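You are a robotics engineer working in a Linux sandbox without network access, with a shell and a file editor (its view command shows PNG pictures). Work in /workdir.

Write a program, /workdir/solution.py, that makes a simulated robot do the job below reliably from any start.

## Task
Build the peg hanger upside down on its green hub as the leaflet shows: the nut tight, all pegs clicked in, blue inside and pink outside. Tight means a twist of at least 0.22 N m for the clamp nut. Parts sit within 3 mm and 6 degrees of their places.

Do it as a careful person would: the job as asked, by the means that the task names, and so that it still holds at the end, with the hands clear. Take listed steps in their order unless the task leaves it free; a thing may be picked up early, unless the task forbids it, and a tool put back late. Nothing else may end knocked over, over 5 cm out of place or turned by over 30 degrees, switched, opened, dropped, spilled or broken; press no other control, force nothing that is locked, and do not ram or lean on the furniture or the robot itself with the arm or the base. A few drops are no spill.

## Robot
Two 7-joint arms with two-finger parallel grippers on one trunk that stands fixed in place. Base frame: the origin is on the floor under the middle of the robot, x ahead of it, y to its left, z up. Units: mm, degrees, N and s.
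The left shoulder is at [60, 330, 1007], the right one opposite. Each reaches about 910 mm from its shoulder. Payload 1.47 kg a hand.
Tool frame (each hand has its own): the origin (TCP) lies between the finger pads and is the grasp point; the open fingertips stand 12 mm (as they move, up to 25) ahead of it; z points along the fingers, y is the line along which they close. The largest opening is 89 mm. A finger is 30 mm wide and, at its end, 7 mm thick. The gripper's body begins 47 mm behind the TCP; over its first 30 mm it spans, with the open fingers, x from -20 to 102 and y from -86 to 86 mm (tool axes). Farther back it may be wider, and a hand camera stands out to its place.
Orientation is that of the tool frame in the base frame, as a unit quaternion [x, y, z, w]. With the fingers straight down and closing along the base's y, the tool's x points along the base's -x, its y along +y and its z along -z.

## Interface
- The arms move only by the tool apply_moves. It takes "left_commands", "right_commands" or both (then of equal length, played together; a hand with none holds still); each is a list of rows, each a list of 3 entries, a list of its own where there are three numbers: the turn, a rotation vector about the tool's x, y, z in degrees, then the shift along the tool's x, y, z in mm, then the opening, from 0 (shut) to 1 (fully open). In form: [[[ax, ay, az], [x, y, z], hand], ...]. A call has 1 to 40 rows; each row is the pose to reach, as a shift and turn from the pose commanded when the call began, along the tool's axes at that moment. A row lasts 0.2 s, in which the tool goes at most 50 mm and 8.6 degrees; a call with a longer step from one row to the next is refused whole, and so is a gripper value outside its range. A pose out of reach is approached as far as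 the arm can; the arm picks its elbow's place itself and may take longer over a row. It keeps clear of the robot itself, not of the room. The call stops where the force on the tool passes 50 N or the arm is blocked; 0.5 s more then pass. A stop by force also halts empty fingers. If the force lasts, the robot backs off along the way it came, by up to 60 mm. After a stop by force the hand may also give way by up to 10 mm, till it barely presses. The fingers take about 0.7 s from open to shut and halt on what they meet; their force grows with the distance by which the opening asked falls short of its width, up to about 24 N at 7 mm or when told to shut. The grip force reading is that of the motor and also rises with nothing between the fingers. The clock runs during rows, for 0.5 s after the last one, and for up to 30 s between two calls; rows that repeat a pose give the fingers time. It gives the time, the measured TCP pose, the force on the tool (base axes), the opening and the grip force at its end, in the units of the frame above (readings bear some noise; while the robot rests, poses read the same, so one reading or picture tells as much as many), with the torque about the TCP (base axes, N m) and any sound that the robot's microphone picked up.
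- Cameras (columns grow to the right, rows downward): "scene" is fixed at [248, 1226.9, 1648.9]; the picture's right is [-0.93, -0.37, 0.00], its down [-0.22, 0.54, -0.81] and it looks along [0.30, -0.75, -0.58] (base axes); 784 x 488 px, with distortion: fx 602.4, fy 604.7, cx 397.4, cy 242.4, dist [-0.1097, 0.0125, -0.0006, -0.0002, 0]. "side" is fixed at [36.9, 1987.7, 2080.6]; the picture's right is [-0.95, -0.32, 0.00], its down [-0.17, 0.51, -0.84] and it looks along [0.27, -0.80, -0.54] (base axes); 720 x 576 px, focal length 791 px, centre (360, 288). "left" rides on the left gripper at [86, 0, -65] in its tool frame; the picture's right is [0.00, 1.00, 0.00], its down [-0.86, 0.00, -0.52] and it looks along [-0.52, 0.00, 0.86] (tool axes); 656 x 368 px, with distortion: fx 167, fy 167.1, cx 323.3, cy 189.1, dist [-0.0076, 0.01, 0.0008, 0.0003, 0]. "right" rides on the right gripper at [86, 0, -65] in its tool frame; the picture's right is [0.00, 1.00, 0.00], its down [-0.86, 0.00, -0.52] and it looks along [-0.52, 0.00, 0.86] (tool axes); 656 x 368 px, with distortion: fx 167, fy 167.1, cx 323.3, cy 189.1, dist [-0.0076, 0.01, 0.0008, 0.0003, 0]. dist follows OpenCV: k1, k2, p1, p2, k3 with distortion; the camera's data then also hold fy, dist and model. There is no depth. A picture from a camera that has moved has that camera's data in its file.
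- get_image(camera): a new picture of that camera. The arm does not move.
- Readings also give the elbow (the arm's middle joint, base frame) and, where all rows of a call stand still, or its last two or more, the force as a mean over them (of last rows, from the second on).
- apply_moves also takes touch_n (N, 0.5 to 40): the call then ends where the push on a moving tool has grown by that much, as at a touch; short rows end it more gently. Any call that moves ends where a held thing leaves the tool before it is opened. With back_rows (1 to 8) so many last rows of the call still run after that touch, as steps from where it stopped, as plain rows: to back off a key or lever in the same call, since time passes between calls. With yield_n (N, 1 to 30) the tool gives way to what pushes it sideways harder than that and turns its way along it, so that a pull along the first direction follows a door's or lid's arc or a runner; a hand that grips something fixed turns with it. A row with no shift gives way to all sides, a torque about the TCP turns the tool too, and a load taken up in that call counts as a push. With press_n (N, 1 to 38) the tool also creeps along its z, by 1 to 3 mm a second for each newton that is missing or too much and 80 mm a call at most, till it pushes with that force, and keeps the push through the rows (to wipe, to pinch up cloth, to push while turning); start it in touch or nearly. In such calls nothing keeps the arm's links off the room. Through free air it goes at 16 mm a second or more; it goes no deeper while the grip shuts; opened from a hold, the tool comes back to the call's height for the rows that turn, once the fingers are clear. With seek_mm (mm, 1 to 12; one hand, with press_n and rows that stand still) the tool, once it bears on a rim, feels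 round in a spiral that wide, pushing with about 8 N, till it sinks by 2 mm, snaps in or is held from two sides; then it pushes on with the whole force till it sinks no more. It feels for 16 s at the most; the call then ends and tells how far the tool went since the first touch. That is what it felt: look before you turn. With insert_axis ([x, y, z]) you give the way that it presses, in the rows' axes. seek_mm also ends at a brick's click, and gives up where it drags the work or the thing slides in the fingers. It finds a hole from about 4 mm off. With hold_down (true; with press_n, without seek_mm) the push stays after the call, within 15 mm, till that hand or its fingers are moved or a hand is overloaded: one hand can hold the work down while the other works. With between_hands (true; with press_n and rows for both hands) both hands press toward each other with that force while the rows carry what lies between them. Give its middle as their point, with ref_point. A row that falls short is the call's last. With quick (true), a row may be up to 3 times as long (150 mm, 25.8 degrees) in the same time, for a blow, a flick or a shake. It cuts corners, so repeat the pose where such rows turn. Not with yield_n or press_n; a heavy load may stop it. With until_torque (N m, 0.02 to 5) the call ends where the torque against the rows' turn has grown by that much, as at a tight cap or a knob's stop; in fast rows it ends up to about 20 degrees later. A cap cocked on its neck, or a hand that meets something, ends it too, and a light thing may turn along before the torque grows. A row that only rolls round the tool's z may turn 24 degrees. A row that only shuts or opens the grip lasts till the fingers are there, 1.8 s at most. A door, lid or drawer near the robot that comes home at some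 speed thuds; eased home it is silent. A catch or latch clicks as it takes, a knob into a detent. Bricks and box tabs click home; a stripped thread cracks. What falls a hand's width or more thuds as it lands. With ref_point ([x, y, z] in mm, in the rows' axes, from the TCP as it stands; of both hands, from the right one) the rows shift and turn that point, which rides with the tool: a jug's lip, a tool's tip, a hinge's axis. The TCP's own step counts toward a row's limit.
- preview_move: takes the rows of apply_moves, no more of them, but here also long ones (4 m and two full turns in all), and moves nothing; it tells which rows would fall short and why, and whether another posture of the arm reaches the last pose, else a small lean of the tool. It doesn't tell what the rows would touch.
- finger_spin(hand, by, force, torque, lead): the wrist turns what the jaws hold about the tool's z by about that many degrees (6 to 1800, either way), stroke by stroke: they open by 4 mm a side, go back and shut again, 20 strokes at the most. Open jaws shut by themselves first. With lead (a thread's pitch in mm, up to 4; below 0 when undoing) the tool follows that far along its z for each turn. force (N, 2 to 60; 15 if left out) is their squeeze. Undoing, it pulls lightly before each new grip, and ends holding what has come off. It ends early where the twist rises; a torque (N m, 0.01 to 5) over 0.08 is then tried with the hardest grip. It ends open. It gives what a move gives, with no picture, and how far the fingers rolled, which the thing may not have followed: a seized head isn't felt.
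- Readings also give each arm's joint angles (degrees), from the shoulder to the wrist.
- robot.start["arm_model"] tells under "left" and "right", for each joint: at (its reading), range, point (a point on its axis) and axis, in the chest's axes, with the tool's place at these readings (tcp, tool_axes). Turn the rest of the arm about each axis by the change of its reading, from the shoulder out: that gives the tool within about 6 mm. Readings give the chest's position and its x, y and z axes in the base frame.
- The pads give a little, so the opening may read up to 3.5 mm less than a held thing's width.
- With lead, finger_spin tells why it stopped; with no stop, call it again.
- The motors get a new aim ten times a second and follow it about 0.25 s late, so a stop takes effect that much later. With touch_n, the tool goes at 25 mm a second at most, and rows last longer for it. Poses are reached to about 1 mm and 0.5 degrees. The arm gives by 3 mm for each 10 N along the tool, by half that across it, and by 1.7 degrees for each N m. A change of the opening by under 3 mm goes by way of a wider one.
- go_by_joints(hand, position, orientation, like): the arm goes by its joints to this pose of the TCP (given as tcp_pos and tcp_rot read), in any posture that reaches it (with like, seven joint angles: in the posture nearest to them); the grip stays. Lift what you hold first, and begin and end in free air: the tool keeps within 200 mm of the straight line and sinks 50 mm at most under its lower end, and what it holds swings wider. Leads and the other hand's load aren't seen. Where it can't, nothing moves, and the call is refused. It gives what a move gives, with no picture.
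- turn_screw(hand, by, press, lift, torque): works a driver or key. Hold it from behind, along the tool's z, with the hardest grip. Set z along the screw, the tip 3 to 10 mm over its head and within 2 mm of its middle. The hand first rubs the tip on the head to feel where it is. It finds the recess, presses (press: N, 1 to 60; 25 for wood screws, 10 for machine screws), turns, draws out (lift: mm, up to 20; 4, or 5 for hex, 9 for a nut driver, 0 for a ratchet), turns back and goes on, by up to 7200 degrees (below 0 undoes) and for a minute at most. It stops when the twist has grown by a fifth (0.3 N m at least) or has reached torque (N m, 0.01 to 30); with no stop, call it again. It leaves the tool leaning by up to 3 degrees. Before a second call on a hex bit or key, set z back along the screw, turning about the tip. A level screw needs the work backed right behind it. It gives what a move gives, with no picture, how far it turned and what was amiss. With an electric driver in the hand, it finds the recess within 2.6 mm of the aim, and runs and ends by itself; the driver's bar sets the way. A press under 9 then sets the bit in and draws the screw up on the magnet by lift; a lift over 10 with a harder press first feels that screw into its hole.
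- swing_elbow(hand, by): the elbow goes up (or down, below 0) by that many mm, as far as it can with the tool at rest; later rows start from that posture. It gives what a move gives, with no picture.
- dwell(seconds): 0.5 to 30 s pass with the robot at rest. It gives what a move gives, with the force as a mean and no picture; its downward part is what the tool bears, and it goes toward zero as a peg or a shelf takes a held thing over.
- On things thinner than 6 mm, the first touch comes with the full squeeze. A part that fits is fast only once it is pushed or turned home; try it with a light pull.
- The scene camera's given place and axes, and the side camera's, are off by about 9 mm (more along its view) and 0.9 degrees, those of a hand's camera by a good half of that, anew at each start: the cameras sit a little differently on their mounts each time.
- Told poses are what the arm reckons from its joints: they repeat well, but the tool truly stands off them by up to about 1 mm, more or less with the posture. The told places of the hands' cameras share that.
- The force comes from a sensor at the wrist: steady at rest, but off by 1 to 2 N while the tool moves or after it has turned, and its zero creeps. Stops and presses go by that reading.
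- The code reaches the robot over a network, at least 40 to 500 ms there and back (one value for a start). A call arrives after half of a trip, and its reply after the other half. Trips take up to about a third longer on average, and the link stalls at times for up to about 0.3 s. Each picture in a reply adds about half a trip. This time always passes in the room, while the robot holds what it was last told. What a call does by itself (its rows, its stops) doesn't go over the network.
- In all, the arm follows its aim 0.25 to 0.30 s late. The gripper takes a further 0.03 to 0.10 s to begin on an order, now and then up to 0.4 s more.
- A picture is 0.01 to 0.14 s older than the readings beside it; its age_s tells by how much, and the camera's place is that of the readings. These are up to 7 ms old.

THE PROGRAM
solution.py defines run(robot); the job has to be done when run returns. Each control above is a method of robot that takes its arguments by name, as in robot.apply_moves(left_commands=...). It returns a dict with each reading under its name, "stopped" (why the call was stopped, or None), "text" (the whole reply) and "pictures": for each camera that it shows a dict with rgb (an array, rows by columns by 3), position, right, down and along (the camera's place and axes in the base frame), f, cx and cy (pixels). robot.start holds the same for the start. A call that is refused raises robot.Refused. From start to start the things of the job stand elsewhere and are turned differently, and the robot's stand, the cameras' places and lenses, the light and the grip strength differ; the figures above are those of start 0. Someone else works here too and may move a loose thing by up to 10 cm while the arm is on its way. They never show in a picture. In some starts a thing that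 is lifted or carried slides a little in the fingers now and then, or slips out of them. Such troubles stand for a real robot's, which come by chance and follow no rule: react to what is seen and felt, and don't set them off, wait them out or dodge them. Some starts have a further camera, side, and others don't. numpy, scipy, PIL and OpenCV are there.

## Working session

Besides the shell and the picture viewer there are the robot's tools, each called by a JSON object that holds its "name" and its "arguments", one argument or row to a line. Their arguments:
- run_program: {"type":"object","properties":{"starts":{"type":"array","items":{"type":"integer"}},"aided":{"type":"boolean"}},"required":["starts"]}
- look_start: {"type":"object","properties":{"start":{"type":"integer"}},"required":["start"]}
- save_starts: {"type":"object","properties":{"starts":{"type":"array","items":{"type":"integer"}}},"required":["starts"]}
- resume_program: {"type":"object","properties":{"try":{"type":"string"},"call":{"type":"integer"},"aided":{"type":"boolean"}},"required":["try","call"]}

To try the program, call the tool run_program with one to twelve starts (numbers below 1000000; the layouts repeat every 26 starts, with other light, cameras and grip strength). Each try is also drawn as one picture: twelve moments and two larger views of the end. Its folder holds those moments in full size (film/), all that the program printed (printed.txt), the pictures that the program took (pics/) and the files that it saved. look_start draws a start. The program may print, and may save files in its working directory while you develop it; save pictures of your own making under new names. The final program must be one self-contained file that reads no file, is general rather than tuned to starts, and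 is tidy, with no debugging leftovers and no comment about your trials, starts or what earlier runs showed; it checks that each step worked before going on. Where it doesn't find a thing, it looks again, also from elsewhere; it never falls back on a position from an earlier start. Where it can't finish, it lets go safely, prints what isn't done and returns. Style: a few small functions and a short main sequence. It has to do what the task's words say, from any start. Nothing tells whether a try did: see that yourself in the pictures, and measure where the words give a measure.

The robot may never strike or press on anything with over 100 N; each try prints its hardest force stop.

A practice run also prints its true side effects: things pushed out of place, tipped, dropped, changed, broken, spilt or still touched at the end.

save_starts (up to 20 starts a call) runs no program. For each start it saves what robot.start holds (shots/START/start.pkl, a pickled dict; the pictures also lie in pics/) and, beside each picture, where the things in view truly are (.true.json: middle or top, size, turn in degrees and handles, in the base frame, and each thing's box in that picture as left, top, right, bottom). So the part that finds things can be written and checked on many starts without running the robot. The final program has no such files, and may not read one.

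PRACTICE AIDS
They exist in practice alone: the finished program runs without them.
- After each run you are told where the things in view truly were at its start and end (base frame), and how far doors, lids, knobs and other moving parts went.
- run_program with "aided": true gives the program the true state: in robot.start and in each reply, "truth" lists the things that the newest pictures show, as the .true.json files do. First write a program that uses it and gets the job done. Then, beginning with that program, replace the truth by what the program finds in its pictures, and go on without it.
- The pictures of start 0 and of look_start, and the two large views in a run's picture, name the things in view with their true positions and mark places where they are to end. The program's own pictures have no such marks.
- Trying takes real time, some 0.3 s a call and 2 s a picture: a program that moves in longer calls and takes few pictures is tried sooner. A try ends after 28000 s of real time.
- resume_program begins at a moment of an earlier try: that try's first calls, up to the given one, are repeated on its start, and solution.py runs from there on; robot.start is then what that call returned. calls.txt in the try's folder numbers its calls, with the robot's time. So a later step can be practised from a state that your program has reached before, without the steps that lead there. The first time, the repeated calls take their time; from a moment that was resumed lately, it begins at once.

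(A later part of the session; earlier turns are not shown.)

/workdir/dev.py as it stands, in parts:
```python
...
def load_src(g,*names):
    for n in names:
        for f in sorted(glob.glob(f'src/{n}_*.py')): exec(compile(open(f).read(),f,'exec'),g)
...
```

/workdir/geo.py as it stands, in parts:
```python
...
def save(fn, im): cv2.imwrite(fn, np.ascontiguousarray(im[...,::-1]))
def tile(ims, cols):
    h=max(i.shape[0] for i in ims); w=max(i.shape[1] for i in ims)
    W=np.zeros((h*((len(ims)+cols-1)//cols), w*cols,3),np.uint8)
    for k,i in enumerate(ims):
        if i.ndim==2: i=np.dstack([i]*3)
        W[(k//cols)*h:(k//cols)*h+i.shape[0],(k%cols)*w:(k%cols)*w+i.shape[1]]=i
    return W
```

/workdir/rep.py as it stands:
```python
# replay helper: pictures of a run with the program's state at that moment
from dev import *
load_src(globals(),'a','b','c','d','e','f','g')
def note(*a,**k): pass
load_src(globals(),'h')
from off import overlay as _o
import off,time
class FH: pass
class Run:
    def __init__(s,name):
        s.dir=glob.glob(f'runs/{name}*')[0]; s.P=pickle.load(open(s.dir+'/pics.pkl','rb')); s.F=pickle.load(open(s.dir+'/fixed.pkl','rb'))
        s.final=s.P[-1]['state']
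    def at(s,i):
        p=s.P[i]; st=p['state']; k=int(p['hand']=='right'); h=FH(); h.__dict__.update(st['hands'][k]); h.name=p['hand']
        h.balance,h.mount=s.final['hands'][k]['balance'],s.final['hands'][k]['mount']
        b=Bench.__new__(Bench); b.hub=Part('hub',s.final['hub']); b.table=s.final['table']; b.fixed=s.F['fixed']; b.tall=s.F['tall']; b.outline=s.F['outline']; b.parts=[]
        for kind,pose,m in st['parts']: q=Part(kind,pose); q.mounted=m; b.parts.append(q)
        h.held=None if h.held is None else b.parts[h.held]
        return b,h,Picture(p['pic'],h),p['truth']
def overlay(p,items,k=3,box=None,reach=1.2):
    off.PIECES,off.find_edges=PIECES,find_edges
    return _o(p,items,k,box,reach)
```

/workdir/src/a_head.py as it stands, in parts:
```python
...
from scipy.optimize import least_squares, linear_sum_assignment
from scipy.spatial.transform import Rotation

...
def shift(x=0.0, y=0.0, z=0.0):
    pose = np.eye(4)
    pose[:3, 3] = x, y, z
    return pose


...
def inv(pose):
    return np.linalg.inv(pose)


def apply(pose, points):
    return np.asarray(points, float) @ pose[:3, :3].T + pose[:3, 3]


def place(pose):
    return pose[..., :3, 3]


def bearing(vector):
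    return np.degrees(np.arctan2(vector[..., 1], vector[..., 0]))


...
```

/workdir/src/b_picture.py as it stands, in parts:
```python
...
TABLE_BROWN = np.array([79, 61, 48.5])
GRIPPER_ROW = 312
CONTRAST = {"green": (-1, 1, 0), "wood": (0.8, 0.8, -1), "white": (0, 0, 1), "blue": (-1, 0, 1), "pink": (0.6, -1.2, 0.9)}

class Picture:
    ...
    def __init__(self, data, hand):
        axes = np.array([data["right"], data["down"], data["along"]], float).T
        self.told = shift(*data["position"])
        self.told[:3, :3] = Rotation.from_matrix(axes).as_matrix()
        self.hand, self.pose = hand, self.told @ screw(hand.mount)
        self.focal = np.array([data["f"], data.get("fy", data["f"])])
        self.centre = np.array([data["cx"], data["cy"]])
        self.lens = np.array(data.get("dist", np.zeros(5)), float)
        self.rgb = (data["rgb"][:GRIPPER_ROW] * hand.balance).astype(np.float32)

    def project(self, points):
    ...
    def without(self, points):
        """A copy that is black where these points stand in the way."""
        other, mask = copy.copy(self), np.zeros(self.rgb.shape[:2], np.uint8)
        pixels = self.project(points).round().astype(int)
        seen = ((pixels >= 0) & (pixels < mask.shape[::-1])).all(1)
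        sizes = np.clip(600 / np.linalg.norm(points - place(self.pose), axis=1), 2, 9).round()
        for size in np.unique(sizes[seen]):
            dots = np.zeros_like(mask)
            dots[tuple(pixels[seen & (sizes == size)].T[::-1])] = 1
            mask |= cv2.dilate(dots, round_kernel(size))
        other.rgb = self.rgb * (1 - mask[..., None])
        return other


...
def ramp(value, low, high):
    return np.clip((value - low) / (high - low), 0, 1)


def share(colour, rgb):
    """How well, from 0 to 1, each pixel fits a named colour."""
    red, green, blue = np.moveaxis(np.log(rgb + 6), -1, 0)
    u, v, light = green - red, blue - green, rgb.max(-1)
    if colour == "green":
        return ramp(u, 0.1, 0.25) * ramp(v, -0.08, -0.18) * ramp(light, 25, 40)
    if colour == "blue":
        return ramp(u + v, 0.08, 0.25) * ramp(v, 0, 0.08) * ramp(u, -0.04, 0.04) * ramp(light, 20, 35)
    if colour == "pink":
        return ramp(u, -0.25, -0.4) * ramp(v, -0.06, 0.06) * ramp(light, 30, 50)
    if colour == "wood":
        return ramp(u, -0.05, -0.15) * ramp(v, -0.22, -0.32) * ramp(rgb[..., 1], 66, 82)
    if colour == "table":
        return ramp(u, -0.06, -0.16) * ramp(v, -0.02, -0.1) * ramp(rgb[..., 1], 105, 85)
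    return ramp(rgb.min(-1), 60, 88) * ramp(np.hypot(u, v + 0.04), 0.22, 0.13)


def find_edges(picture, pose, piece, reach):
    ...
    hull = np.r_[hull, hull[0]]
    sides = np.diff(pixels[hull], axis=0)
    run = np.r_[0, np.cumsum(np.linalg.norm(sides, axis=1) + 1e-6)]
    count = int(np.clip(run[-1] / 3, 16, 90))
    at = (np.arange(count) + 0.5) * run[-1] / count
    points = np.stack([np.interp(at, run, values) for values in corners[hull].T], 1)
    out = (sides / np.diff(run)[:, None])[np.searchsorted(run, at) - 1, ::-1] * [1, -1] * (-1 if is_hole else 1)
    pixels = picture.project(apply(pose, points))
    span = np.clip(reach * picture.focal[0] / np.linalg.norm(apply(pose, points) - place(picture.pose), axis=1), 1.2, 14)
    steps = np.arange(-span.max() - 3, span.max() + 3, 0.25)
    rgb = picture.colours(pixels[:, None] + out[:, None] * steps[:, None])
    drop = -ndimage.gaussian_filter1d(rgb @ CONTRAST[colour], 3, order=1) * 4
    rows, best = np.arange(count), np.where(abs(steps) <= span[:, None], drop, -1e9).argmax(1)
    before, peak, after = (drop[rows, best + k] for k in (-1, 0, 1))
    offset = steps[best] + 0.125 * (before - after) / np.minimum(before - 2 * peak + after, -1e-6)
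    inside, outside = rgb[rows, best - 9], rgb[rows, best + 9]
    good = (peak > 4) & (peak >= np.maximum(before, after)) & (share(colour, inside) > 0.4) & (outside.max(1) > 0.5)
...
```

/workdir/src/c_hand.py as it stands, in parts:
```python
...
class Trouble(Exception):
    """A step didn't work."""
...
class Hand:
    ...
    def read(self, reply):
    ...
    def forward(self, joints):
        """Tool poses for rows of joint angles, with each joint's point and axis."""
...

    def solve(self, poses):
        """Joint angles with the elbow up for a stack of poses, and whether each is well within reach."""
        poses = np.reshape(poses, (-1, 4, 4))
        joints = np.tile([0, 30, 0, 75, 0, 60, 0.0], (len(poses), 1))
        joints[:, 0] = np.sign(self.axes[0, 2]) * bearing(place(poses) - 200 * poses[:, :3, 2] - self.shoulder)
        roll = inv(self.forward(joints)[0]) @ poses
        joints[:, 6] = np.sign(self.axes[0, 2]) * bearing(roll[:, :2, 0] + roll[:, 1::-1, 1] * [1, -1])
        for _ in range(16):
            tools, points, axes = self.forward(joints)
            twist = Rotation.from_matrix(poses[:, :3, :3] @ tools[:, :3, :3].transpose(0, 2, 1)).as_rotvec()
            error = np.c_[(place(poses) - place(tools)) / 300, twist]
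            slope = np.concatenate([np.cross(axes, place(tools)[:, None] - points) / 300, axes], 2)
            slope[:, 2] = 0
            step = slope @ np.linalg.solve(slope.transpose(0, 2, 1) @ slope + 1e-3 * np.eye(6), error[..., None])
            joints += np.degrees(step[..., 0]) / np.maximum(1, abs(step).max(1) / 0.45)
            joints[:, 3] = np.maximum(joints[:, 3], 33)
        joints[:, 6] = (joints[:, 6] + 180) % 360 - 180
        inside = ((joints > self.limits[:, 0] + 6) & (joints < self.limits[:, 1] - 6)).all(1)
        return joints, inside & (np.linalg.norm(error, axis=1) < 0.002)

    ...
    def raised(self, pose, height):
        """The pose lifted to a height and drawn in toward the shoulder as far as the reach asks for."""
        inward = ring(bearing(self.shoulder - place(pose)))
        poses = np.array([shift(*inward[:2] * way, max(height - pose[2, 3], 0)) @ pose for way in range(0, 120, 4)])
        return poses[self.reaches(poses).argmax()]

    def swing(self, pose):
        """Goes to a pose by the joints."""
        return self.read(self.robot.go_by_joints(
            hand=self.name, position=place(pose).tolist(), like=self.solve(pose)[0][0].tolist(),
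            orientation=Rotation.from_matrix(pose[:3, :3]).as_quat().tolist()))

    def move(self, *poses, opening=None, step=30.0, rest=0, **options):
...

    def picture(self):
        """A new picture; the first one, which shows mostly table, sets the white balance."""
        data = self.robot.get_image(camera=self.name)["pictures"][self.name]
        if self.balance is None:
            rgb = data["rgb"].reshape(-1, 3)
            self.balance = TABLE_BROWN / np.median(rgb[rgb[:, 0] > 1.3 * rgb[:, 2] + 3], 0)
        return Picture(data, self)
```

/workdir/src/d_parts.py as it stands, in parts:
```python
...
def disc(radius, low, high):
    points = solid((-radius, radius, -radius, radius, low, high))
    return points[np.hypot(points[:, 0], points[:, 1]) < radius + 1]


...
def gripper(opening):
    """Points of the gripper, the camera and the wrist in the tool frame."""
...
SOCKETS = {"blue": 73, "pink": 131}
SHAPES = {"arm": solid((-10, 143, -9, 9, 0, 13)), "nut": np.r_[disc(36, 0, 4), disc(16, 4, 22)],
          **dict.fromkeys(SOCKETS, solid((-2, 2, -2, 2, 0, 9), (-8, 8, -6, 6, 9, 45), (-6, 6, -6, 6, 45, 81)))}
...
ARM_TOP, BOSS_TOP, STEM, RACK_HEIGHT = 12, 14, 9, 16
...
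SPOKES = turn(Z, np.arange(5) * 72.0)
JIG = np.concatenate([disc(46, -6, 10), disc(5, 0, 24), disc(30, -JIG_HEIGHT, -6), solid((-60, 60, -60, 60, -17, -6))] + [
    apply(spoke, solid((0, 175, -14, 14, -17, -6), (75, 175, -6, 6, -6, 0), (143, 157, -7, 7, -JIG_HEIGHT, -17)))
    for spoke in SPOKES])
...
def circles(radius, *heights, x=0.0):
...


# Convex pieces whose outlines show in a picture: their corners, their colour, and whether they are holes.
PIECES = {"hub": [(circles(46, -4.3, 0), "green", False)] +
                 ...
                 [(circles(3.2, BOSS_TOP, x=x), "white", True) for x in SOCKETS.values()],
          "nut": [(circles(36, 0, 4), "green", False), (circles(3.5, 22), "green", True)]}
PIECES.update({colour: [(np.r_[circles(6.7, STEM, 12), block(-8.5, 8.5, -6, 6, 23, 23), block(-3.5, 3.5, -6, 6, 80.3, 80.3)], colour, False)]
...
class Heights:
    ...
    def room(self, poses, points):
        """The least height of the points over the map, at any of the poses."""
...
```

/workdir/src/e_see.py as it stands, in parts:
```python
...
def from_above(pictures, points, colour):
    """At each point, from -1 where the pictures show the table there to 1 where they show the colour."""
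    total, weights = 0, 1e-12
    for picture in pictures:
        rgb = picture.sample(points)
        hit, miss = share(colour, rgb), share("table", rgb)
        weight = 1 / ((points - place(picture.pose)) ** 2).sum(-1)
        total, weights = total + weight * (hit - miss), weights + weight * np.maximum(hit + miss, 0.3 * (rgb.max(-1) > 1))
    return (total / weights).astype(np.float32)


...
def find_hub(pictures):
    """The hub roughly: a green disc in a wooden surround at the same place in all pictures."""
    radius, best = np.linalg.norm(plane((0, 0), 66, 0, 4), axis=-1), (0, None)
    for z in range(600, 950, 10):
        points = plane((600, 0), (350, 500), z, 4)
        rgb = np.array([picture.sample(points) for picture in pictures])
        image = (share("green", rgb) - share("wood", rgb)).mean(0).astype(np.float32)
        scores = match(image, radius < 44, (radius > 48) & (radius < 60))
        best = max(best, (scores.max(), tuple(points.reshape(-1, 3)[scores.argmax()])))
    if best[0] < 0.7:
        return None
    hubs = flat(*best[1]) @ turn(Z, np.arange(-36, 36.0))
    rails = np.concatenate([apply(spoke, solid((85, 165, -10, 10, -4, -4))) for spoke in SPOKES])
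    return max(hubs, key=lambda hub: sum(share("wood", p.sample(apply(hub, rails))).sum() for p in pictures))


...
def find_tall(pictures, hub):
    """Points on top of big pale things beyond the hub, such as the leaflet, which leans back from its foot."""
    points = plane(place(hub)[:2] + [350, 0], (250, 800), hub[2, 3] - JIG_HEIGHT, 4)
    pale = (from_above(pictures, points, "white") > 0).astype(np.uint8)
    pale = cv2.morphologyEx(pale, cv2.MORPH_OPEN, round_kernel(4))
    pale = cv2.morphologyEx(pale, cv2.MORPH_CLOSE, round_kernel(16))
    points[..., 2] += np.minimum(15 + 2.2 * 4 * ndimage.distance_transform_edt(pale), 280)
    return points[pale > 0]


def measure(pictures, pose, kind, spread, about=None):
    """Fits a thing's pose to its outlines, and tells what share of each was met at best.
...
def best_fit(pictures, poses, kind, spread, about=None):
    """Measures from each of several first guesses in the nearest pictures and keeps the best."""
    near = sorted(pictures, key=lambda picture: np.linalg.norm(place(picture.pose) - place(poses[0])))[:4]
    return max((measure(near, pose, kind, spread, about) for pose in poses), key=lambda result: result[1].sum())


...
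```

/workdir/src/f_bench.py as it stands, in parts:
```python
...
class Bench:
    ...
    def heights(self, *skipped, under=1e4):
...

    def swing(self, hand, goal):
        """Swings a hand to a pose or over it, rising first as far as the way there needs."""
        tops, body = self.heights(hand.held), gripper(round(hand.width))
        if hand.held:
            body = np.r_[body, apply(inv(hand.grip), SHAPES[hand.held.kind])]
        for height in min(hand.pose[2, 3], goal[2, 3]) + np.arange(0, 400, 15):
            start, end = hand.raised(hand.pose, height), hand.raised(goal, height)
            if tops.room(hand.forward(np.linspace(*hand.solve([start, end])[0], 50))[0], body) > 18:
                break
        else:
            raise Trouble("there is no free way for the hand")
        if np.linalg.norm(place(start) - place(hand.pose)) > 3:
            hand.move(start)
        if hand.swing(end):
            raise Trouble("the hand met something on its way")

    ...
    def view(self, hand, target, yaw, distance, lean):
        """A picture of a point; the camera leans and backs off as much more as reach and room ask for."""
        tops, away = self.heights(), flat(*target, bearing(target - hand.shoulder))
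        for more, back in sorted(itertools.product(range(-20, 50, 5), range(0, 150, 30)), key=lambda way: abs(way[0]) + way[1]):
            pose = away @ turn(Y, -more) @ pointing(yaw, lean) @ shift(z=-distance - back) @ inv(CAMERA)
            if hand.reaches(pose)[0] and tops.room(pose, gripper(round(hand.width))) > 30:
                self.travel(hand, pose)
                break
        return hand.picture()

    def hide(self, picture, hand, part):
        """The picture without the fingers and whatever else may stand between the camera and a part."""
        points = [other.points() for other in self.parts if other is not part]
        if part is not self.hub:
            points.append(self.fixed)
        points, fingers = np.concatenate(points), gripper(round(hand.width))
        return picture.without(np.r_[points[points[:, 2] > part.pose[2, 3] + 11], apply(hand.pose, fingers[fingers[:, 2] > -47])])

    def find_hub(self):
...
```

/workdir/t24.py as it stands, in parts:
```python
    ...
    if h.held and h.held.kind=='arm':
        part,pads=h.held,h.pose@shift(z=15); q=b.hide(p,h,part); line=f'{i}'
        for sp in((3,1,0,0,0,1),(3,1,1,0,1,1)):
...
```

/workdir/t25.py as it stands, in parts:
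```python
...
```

View /workdir/tmp/a.png

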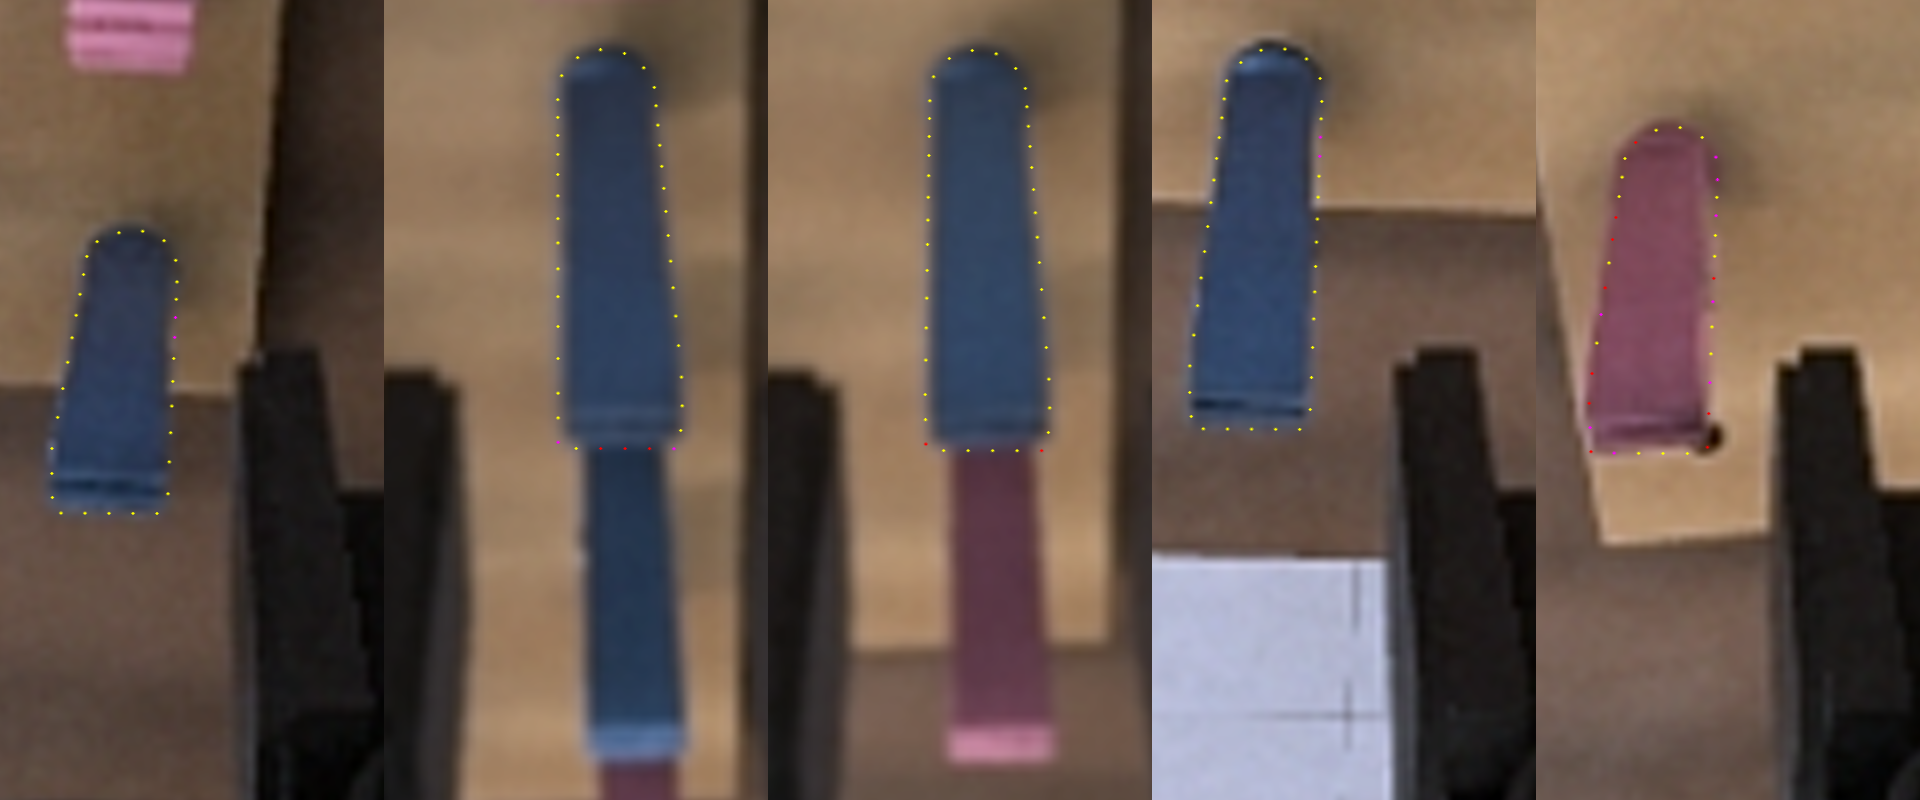

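```bash
cd /workdir && cp -r src tmp/src_v1 && python - <<'E'
import re
def sub(f,a,b):
    s=open(f).read(); assert s.count(a)==1,(f,a,s.count(a)); open(f,'w').write(s.replace(a,b))
sub('src/a_head.py','from scipy.spatial.transform import Rotation','from scipy.spatial import KDTree\nfrom scipy.spatial.transform import Rotation')
f='src/b_picture.py'
sub(f,'GRIPPER_ROW = 312\n','')
sub(f,'''        self.rgb = (data["rgb"][:GRIPPER_ROW] * hand.balance).astype(np.float32)
''','''        self.rgb = (data["rgb"] * hand.balance).astype(np.float32)
        body = gripper(round(hand.width))
        self.fingers, self.brim = apply(hand.pose, body[body[:, 2] > -46]), apply(hand.pose, (30, 0, -47))

    def distance(self, points):
        return np.linalg.norm(points - place(self.pose), axis=-1)
''')
sub(f,'''        """A copy that is black where these points stand in the way."""
        other, mask = copy.copy(self), np.zeros(self.rgb.shape[:2], np.uint8)
        pixels = self.project(points).round().astype(int)
        seen = ((pixels >= 0) & (pixels < mask.shape[::-1])).all(1)
        sizes = np.clip(600 / np.linalg.norm(points - place(self.pose), axis=1), 2, 9).round()
''','''        """A copy that is black where the gripper or these points stand in the way."""
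        other, mask, points = copy.copy(self), np.zeros(self.rgb.shape[:2], np.uint8), np.r_[points, self.fingers]
        mask[int(self.project(self.brim)[1]):] = 1
        pixels = self.project(points).round().astype(int)
        seen = ((pixels >= 0) & (pixels < mask.shape[::-1])).all(1)
        sizes = np.clip(600 / self.distance(points), 2, 9).round()
''')
sub(f,'''        return ramp(u, -0.06, -0.16) * ramp(v, -0.02, -0.1) * ramp(rgb[..., 1], 105, 85)''','''        return ramp(u, -0.06, -0.12) * ramp(v, 0.04, -0.01) * ramp(rgb[..., 1], 140, 120)''')
sub(f,'np.linalg.norm(apply(pose, points) - place(picture.pose), axis=1), 1.2, 14)','picture.distance(apply(pose, points)), 1.2, 14)')
f='src/e_see.py'
sub(f,'''        hit, miss = share(colour, rgb), share("table", rgb)
        weight = 1 / ((points - place(picture.pose)) ** 2).sum(-1)
''','''        miss = share("table", rgb)
        hit, weight = share(colour, rgb) * (1 - miss), picture.distance(points) ** -2
''')
sub(f,'''    """Points on top of big pale things beyond the hub, such as the leaflet, which leans back from its foot."""''','''    """Points on top of big pale things beyond the hub, such as the leaflet, which leans back from its foot."""
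    pictures = [picture.without(apply(hub, JIG)) for picture in pictures]''')
sub(f,'''    points[..., 2] += np.minimum(15 + 2.2 * 4 * ndimage.distance_transform_edt(pale), 280)
''','''    points[..., 2] += np.minimum(4 + 2.2 * 4 * pale.cumsum(0), 280)
''')
sub(f,'key=lambda picture: np.linalg.norm(place(picture.pose) - place(poses[0])))[:4]','key=lambda picture: picture.distance(place(poses[0])))[:4]')
f='src/d_parts.py'
sub(f,'''          "nut": [(circles(36, 0, 4), "green", False), (circles(3.5, 22), "green", True)]}''','''          "nut": [(circles(36, 0, 4), "green", False), (circles(3.5, 22), "green", True)],
          "socket": [(circles(3.2, STEM), "white", True)]}''')
f='src/c_hand.py'
sub(f,'''    def solve(self, poses):
        """Joint angles with the elbow up for a stack of poses, and whether each is well within reach."""
        poses = np.reshape(poses, (-1, 4, 4))
        joints = np.tile([0, 30, 0, 75, 0, 60, 0.0], (len(poses), 1))
        joints[:, 0] = np.sign(self.axes[0, 2]) * bearing(place(poses) - 200 * poses[:, :3, 2] - self.shoulder)
        roll = inv(self.forward(joints)[0]) @ poses
        joints[:, 6] = np.sign(self.axes[0, 2]) * bearing(roll[:, :2, 0] + roll[:, 1::-1, 1] * [1, -1])
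''','''    def solve(self, poses, like=None):
        """Joint angles for a stack of poses, with the elbow up or like given ones, and whether each is well within reach."""
        poses = np.reshape(poses, (-1, 4, 4))
        joints = np.tile([0, 30, 0, 75, 0, 60, 0.0] if like is None else like, (len(poses), 1))
        if like is None:
            joints[:, 0] = np.sign(self.axes[0, 2]) * bearing(place(poses) - 200 * poses[:, :3, 2] - self.shoulder)
            roll = inv(self.forward(joints)[0]) @ poses
            joints[:, 6] = np.sign(self.axes[0, 2]) * bearing(roll[:, :2, 0] + roll[:, 1::-1, 1] * [1, -1])
''')
sub(f,'''        joints[:, 6] = (joints[:, 6] + 180) % 360 - 180
''','''        if like is None:
            joints[:, 6] = (joints[:, 6] + 180) % 360 - 180
''')
sub(f,'''    def swing(self, pose):
        """Goes to a pose by the joints."""
        return self.read(self.robot.go_by_joints(
            hand=self.name, position=place(pose).tolist(), like=self.solve(pose)[0][0].tolist(),
            orientation=Rotation.from_matrix(pose[:3, :3]).as_quat().tolist()))
''','''    def swing(self, joints, halvings=4):
        """Goes by the joints; a swing that the robot refuses as a whole is made in halves."""
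        pose = self.forward(joints[None])[0][0]
        try:
            return self.read(self.robot.go_by_joints(hand=self.name, position=place(pose).tolist(), like=joints.tolist(),
                                                     orientation=Rotation.from_matrix(pose[:3, :3]).as_quat().tolist()))
        except self.robot.Refused as refusal:
            if not halvings:
                raise Trouble(refusal)
            return self.swing((self.joints + joints) / 2, halvings - 1) or self.swing(joints, halvings - 1)
''')
sub(f,'''    def picture(self):''','''    def body(self):
        """Points of the gripper and of what it holds, in the tool frame."""
        held = apply(inv(self.grip), SHAPES[self.held.kind]) if self.held else np.zeros((0, 3))
        return np.r_[gripper(round(self.width)), held]

    def picture(self):''')
f='src/f_bench.py'
sub(f,'''        tops, body = self.heights(hand.held), gripper(round(hand.width))
        if hand.held:
            body = np.r_[body, apply(inv(hand.grip), SHAPES[hand.held.kind])]
        for height in min(hand.pose[2, 3], goal[2, 3]) + np.arange(0, 400, 15):
            start, end = hand.raised(hand.pose, height), hand.raised(goal, height)
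            if tops.room(hand.forward(np.linspace(*hand.solve([start, end])[0], 50))[0], body) > 18:
                break
''','''        tops = self.heights(hand.held)
        for height in min(hand.pose[2, 3], goal[2, 3]) + np.arange(0, 400, 15):
            start = hand.raised(hand.pose, height)
            way = np.linspace(hand.solve(start, hand.joints)[0][0], hand.solve(hand.raised(goal, height))[0][0], 50)
            if tops.room(hand.forward(way)[0], hand.body()) > 18:
                break
''')
sub(f,'if hand.swing(end):','if hand.swing(way[-1]):')
sub(f,'tops, away = self.heights(), flat','tops, away = self.heights(hand.held), flat')
sub(f,'tops.room(pose, gripper(round(hand.width))) > 30','tops.room(pose, hand.body()) > 30')
sub(f,'''    def hide(self, picture, hand, part):
        """The picture without the fingers and whatever else may stand between the camera and a part."""
        points = [other.points() for other in self.parts if other is not part]
        if part is not self.hub:
            points.append(self.fixed)
        points, fingers = np.concatenate(points), gripper(round(hand.width))
        return picture.without(np.r_[points[points[:, 2] > part.pose[2, 3] + 11], apply(hand.pose, fingers[fingers[:, 2] > -47])])
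''','''    def hide(self, picture, part):
        """The picture without what stands between the camera and a part."""
        own, others = part.points(), self.points(part)[len(self.fixed) if part is self.hub else 0:]
        others = others[others[:, 2] > own[:, 2].min() + 11]
        nearest = KDTree(picture.project(own)).query(picture.project(others))[1]
        return picture.without(others[picture.distance(others) < picture.distance(own)[nearest]])
''')
sub('src/d_parts.py','''# Convex pieces whose''','''# Convex pieces whose''')
sub('src/d_parts.py','''    for spoke in SPOKES])
''','''    for spoke in SPOKES])
SHAPES["hub"] = disc(46, 0, 0)
''')
E
sed -i 's/b.hide(p,h,/b.hide(p,/' t*.py; python - <<'E'
s=open('/workdir/rep.py').read()
s=s.replace("load_src(globals(),'h')\n","load_src(globals(),'h')\n")
open('/workdir/rep.py','w').write(s)
E
cat > t32.py <<'E'
from rep import *
r=Run('016_start0')
for i in [59,62,65,68,71,74,95,100]:
    b,h,p,tr=r.at(i); part=min([q for q in b.parts if q.kind in SOCKETS and not q.mounted],key=lambda q:np.linalg.norm(place(q.pose@shift(z=54))-place(h.pose)+60*Z))
    t=min([t for t in tr if t['name']=='swivel peg'],key=lambda t:np.linalg.norm(t['centre']-place(part.pose)))
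    out=[]
    for sp in((3,3,0,0,0,0),(.4,1,0,0,0,0)):
        q,met=measure([b.hide(p,part)],part.pose,part.kind,sp); out+=[(place(q)-t['centre'])[:2],met]
    print(i,(place(part.pose)-t['centre'])[:2],*out)
E
export OMP_NUM_THREADS=1; python t32.py; for s in 2 3 9 12 16 23; do python t25.py 016_start$s "list(range(4))+[4,5,10,11,12,17]+list(range(18,26))" | cut -c1-150| head -3; cp tmp/a.png tmp/m$s.png; done;  python - <<'E'
from dev import *
save('tmp/a.png',tile([cv2.resize(cv2.imread(f'tmp/m{s}.png')[:,:,::-1],None,fx=.6,fy=.6) for s in (2,3,9,12,16,23)],3))
E
```

```text
59 [-0.52 -0.49] [-0.48 -0.16] [1.] [-0.49 -0.16] [1.]
62 [-0.11 -0.29] [ 0.21 -0.4 ] [0.72] [-0.08 -0.38] [0.78]
65 [-0.05 -0.39] [ 0.25 -0.45] [0.95] [ 0.19 -0.45] [0.95]
68 [-0.41 -0.03] [ 0.61 -0.58] [0.82] [ 0.58 -0.55] [0.8]
71 [-0.63 -0.4 ] [-0.5  -0.15] [0.92] [-0.54 -0.15] [0.92]
74 [-0.98 -0.63] [-1.63 -0.12] [0.83] [-1.43 -0.17] [0.88]
95 [-0.81 -0.52] [-1.4   0.63] [0.62] [-1.33  0.67] [0.56]
100 [-0.35  0.1 ] [-0.71  0.03] [0.35] [-0.45  0.03] [0.35]
[ 318.23 -669.67] [920.23 698.33]
arm [[594, 214, 97], [506, 385, -96], [411, 130, 1], [454, 282, 94], [366, 318, 81]] 3.6
nut [[462, -173, 0]] 4.8
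[ 220.51 -619.44] [820.51 748.56]
arm [[497, 393, -96], [313, 268, -6], [509, 142, 38], [275, 446, 19], [465, 165, 178], [217, -26, -90], [217, -252, -90]] 4.0
nut [[693, 10, 0]] 5.0
[ 420.64 -519.31] [1020.64  848.69]
arm [[474, 421, 84], [539, 403, 72], [671, 452, 98], [756, 476, -81], [648, 335, -177]] 3.4
nut [[610, 33, 0]] 4.4
[ 418.77 -619.46] [1020.77  746.54]
arm [[485, 187, 97], [486, 555, -102], [632, 395, -44], [548, 216, -22], [719, 48, 77]] 3.4
nut [[614, -120, 0]] 4.4
[ 419.05 -619.49] [1021.05  748.51]
arm [[768, 266, 85], [662, 388, 88], [741, 57, 89], [603, 389, -158], [532, 451, 98]] 3.2
nut [[564, 182, 0]] 4.2
[ 420.   -619.22] [1020.    748.78]
arm [[795, 241, -103], [601, 444, -86], [528, 479, -75], [759, 293, 119], [466, 251, 99]] 3.5
nut [[541, 51, 0]] 4.6
```

View /workdir/tmp/a.png

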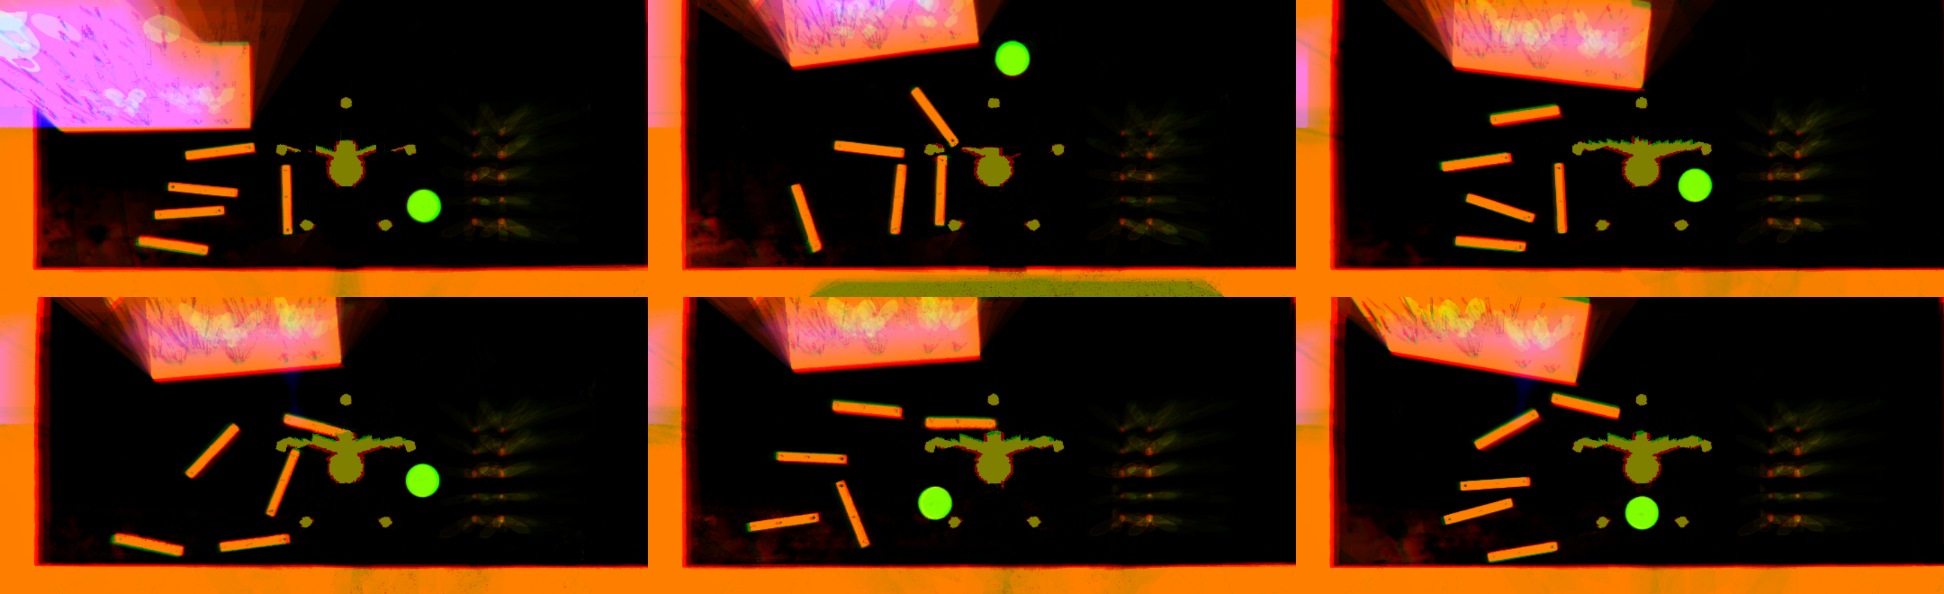

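```bash
cd /workdir && grep -h "last look arm" runs/016_*/trace.txt | sed 's/.*\] \[\(.*\)\] ERR.*/\1/' | sort | head -20; grep -h "last look nut" runs/01[56]_*/trace.txt | cut -c1-120
```

```text
0.0, 0.0, 0.25, 0.25
0.01, 0.0, 0.19, 0.19
0.32, 0.75, 0.0, 1.0
0.37, 0.0, 1.0, 1.0
0.46, 0.0, 0.38, 0.0
0.48, 0.76, 0.0, 0.0
0.56, 0.0, 1.0, 1.0
0.59, 0.0, 1.0, 1.0
0.59, 1.0, 1.0, 0.0
0.6, 0.0, 1.0, 1.0
0.61, 0.0, 0.94, 1.0
0.66, 1.0, 0.38, 1.0
0.66, 1.0, 0.88, 0.0
0.7, 0.0, 1.0, 1.0
0.72, 0.71, 0.69, 1.0
0.73, 0.0, 0.94, 1.0
0.73, 0.0, 1.0, 0.94
0.73, 0.0, 1.0, 1.0
0.73, 0.0, 1.0, 1.0
0.74, 0.0, 0.94, 1.0
   # last look nut [-0.34, 0.66, 0.0, 0.0, 0.0, 0.0] [0.81, 0.88] ERR [-0.9  0.2  0.6] yaw -47.0 tilt 0
   # last look nut [-1.11, 0.04, 0.0, 0.0, 0.0, 0.0] [0.77, 0.56] ERR [-1.6 -0.3  0.3] yaw -47.0 tilt 0
   # last look nut [0.99, -2.59, 0.0, 0.0, 0.0, 0.0] [0.75, 0.62] ERR [ 0.7 -1.6  0.4] yaw 91.0 tilt 0
```

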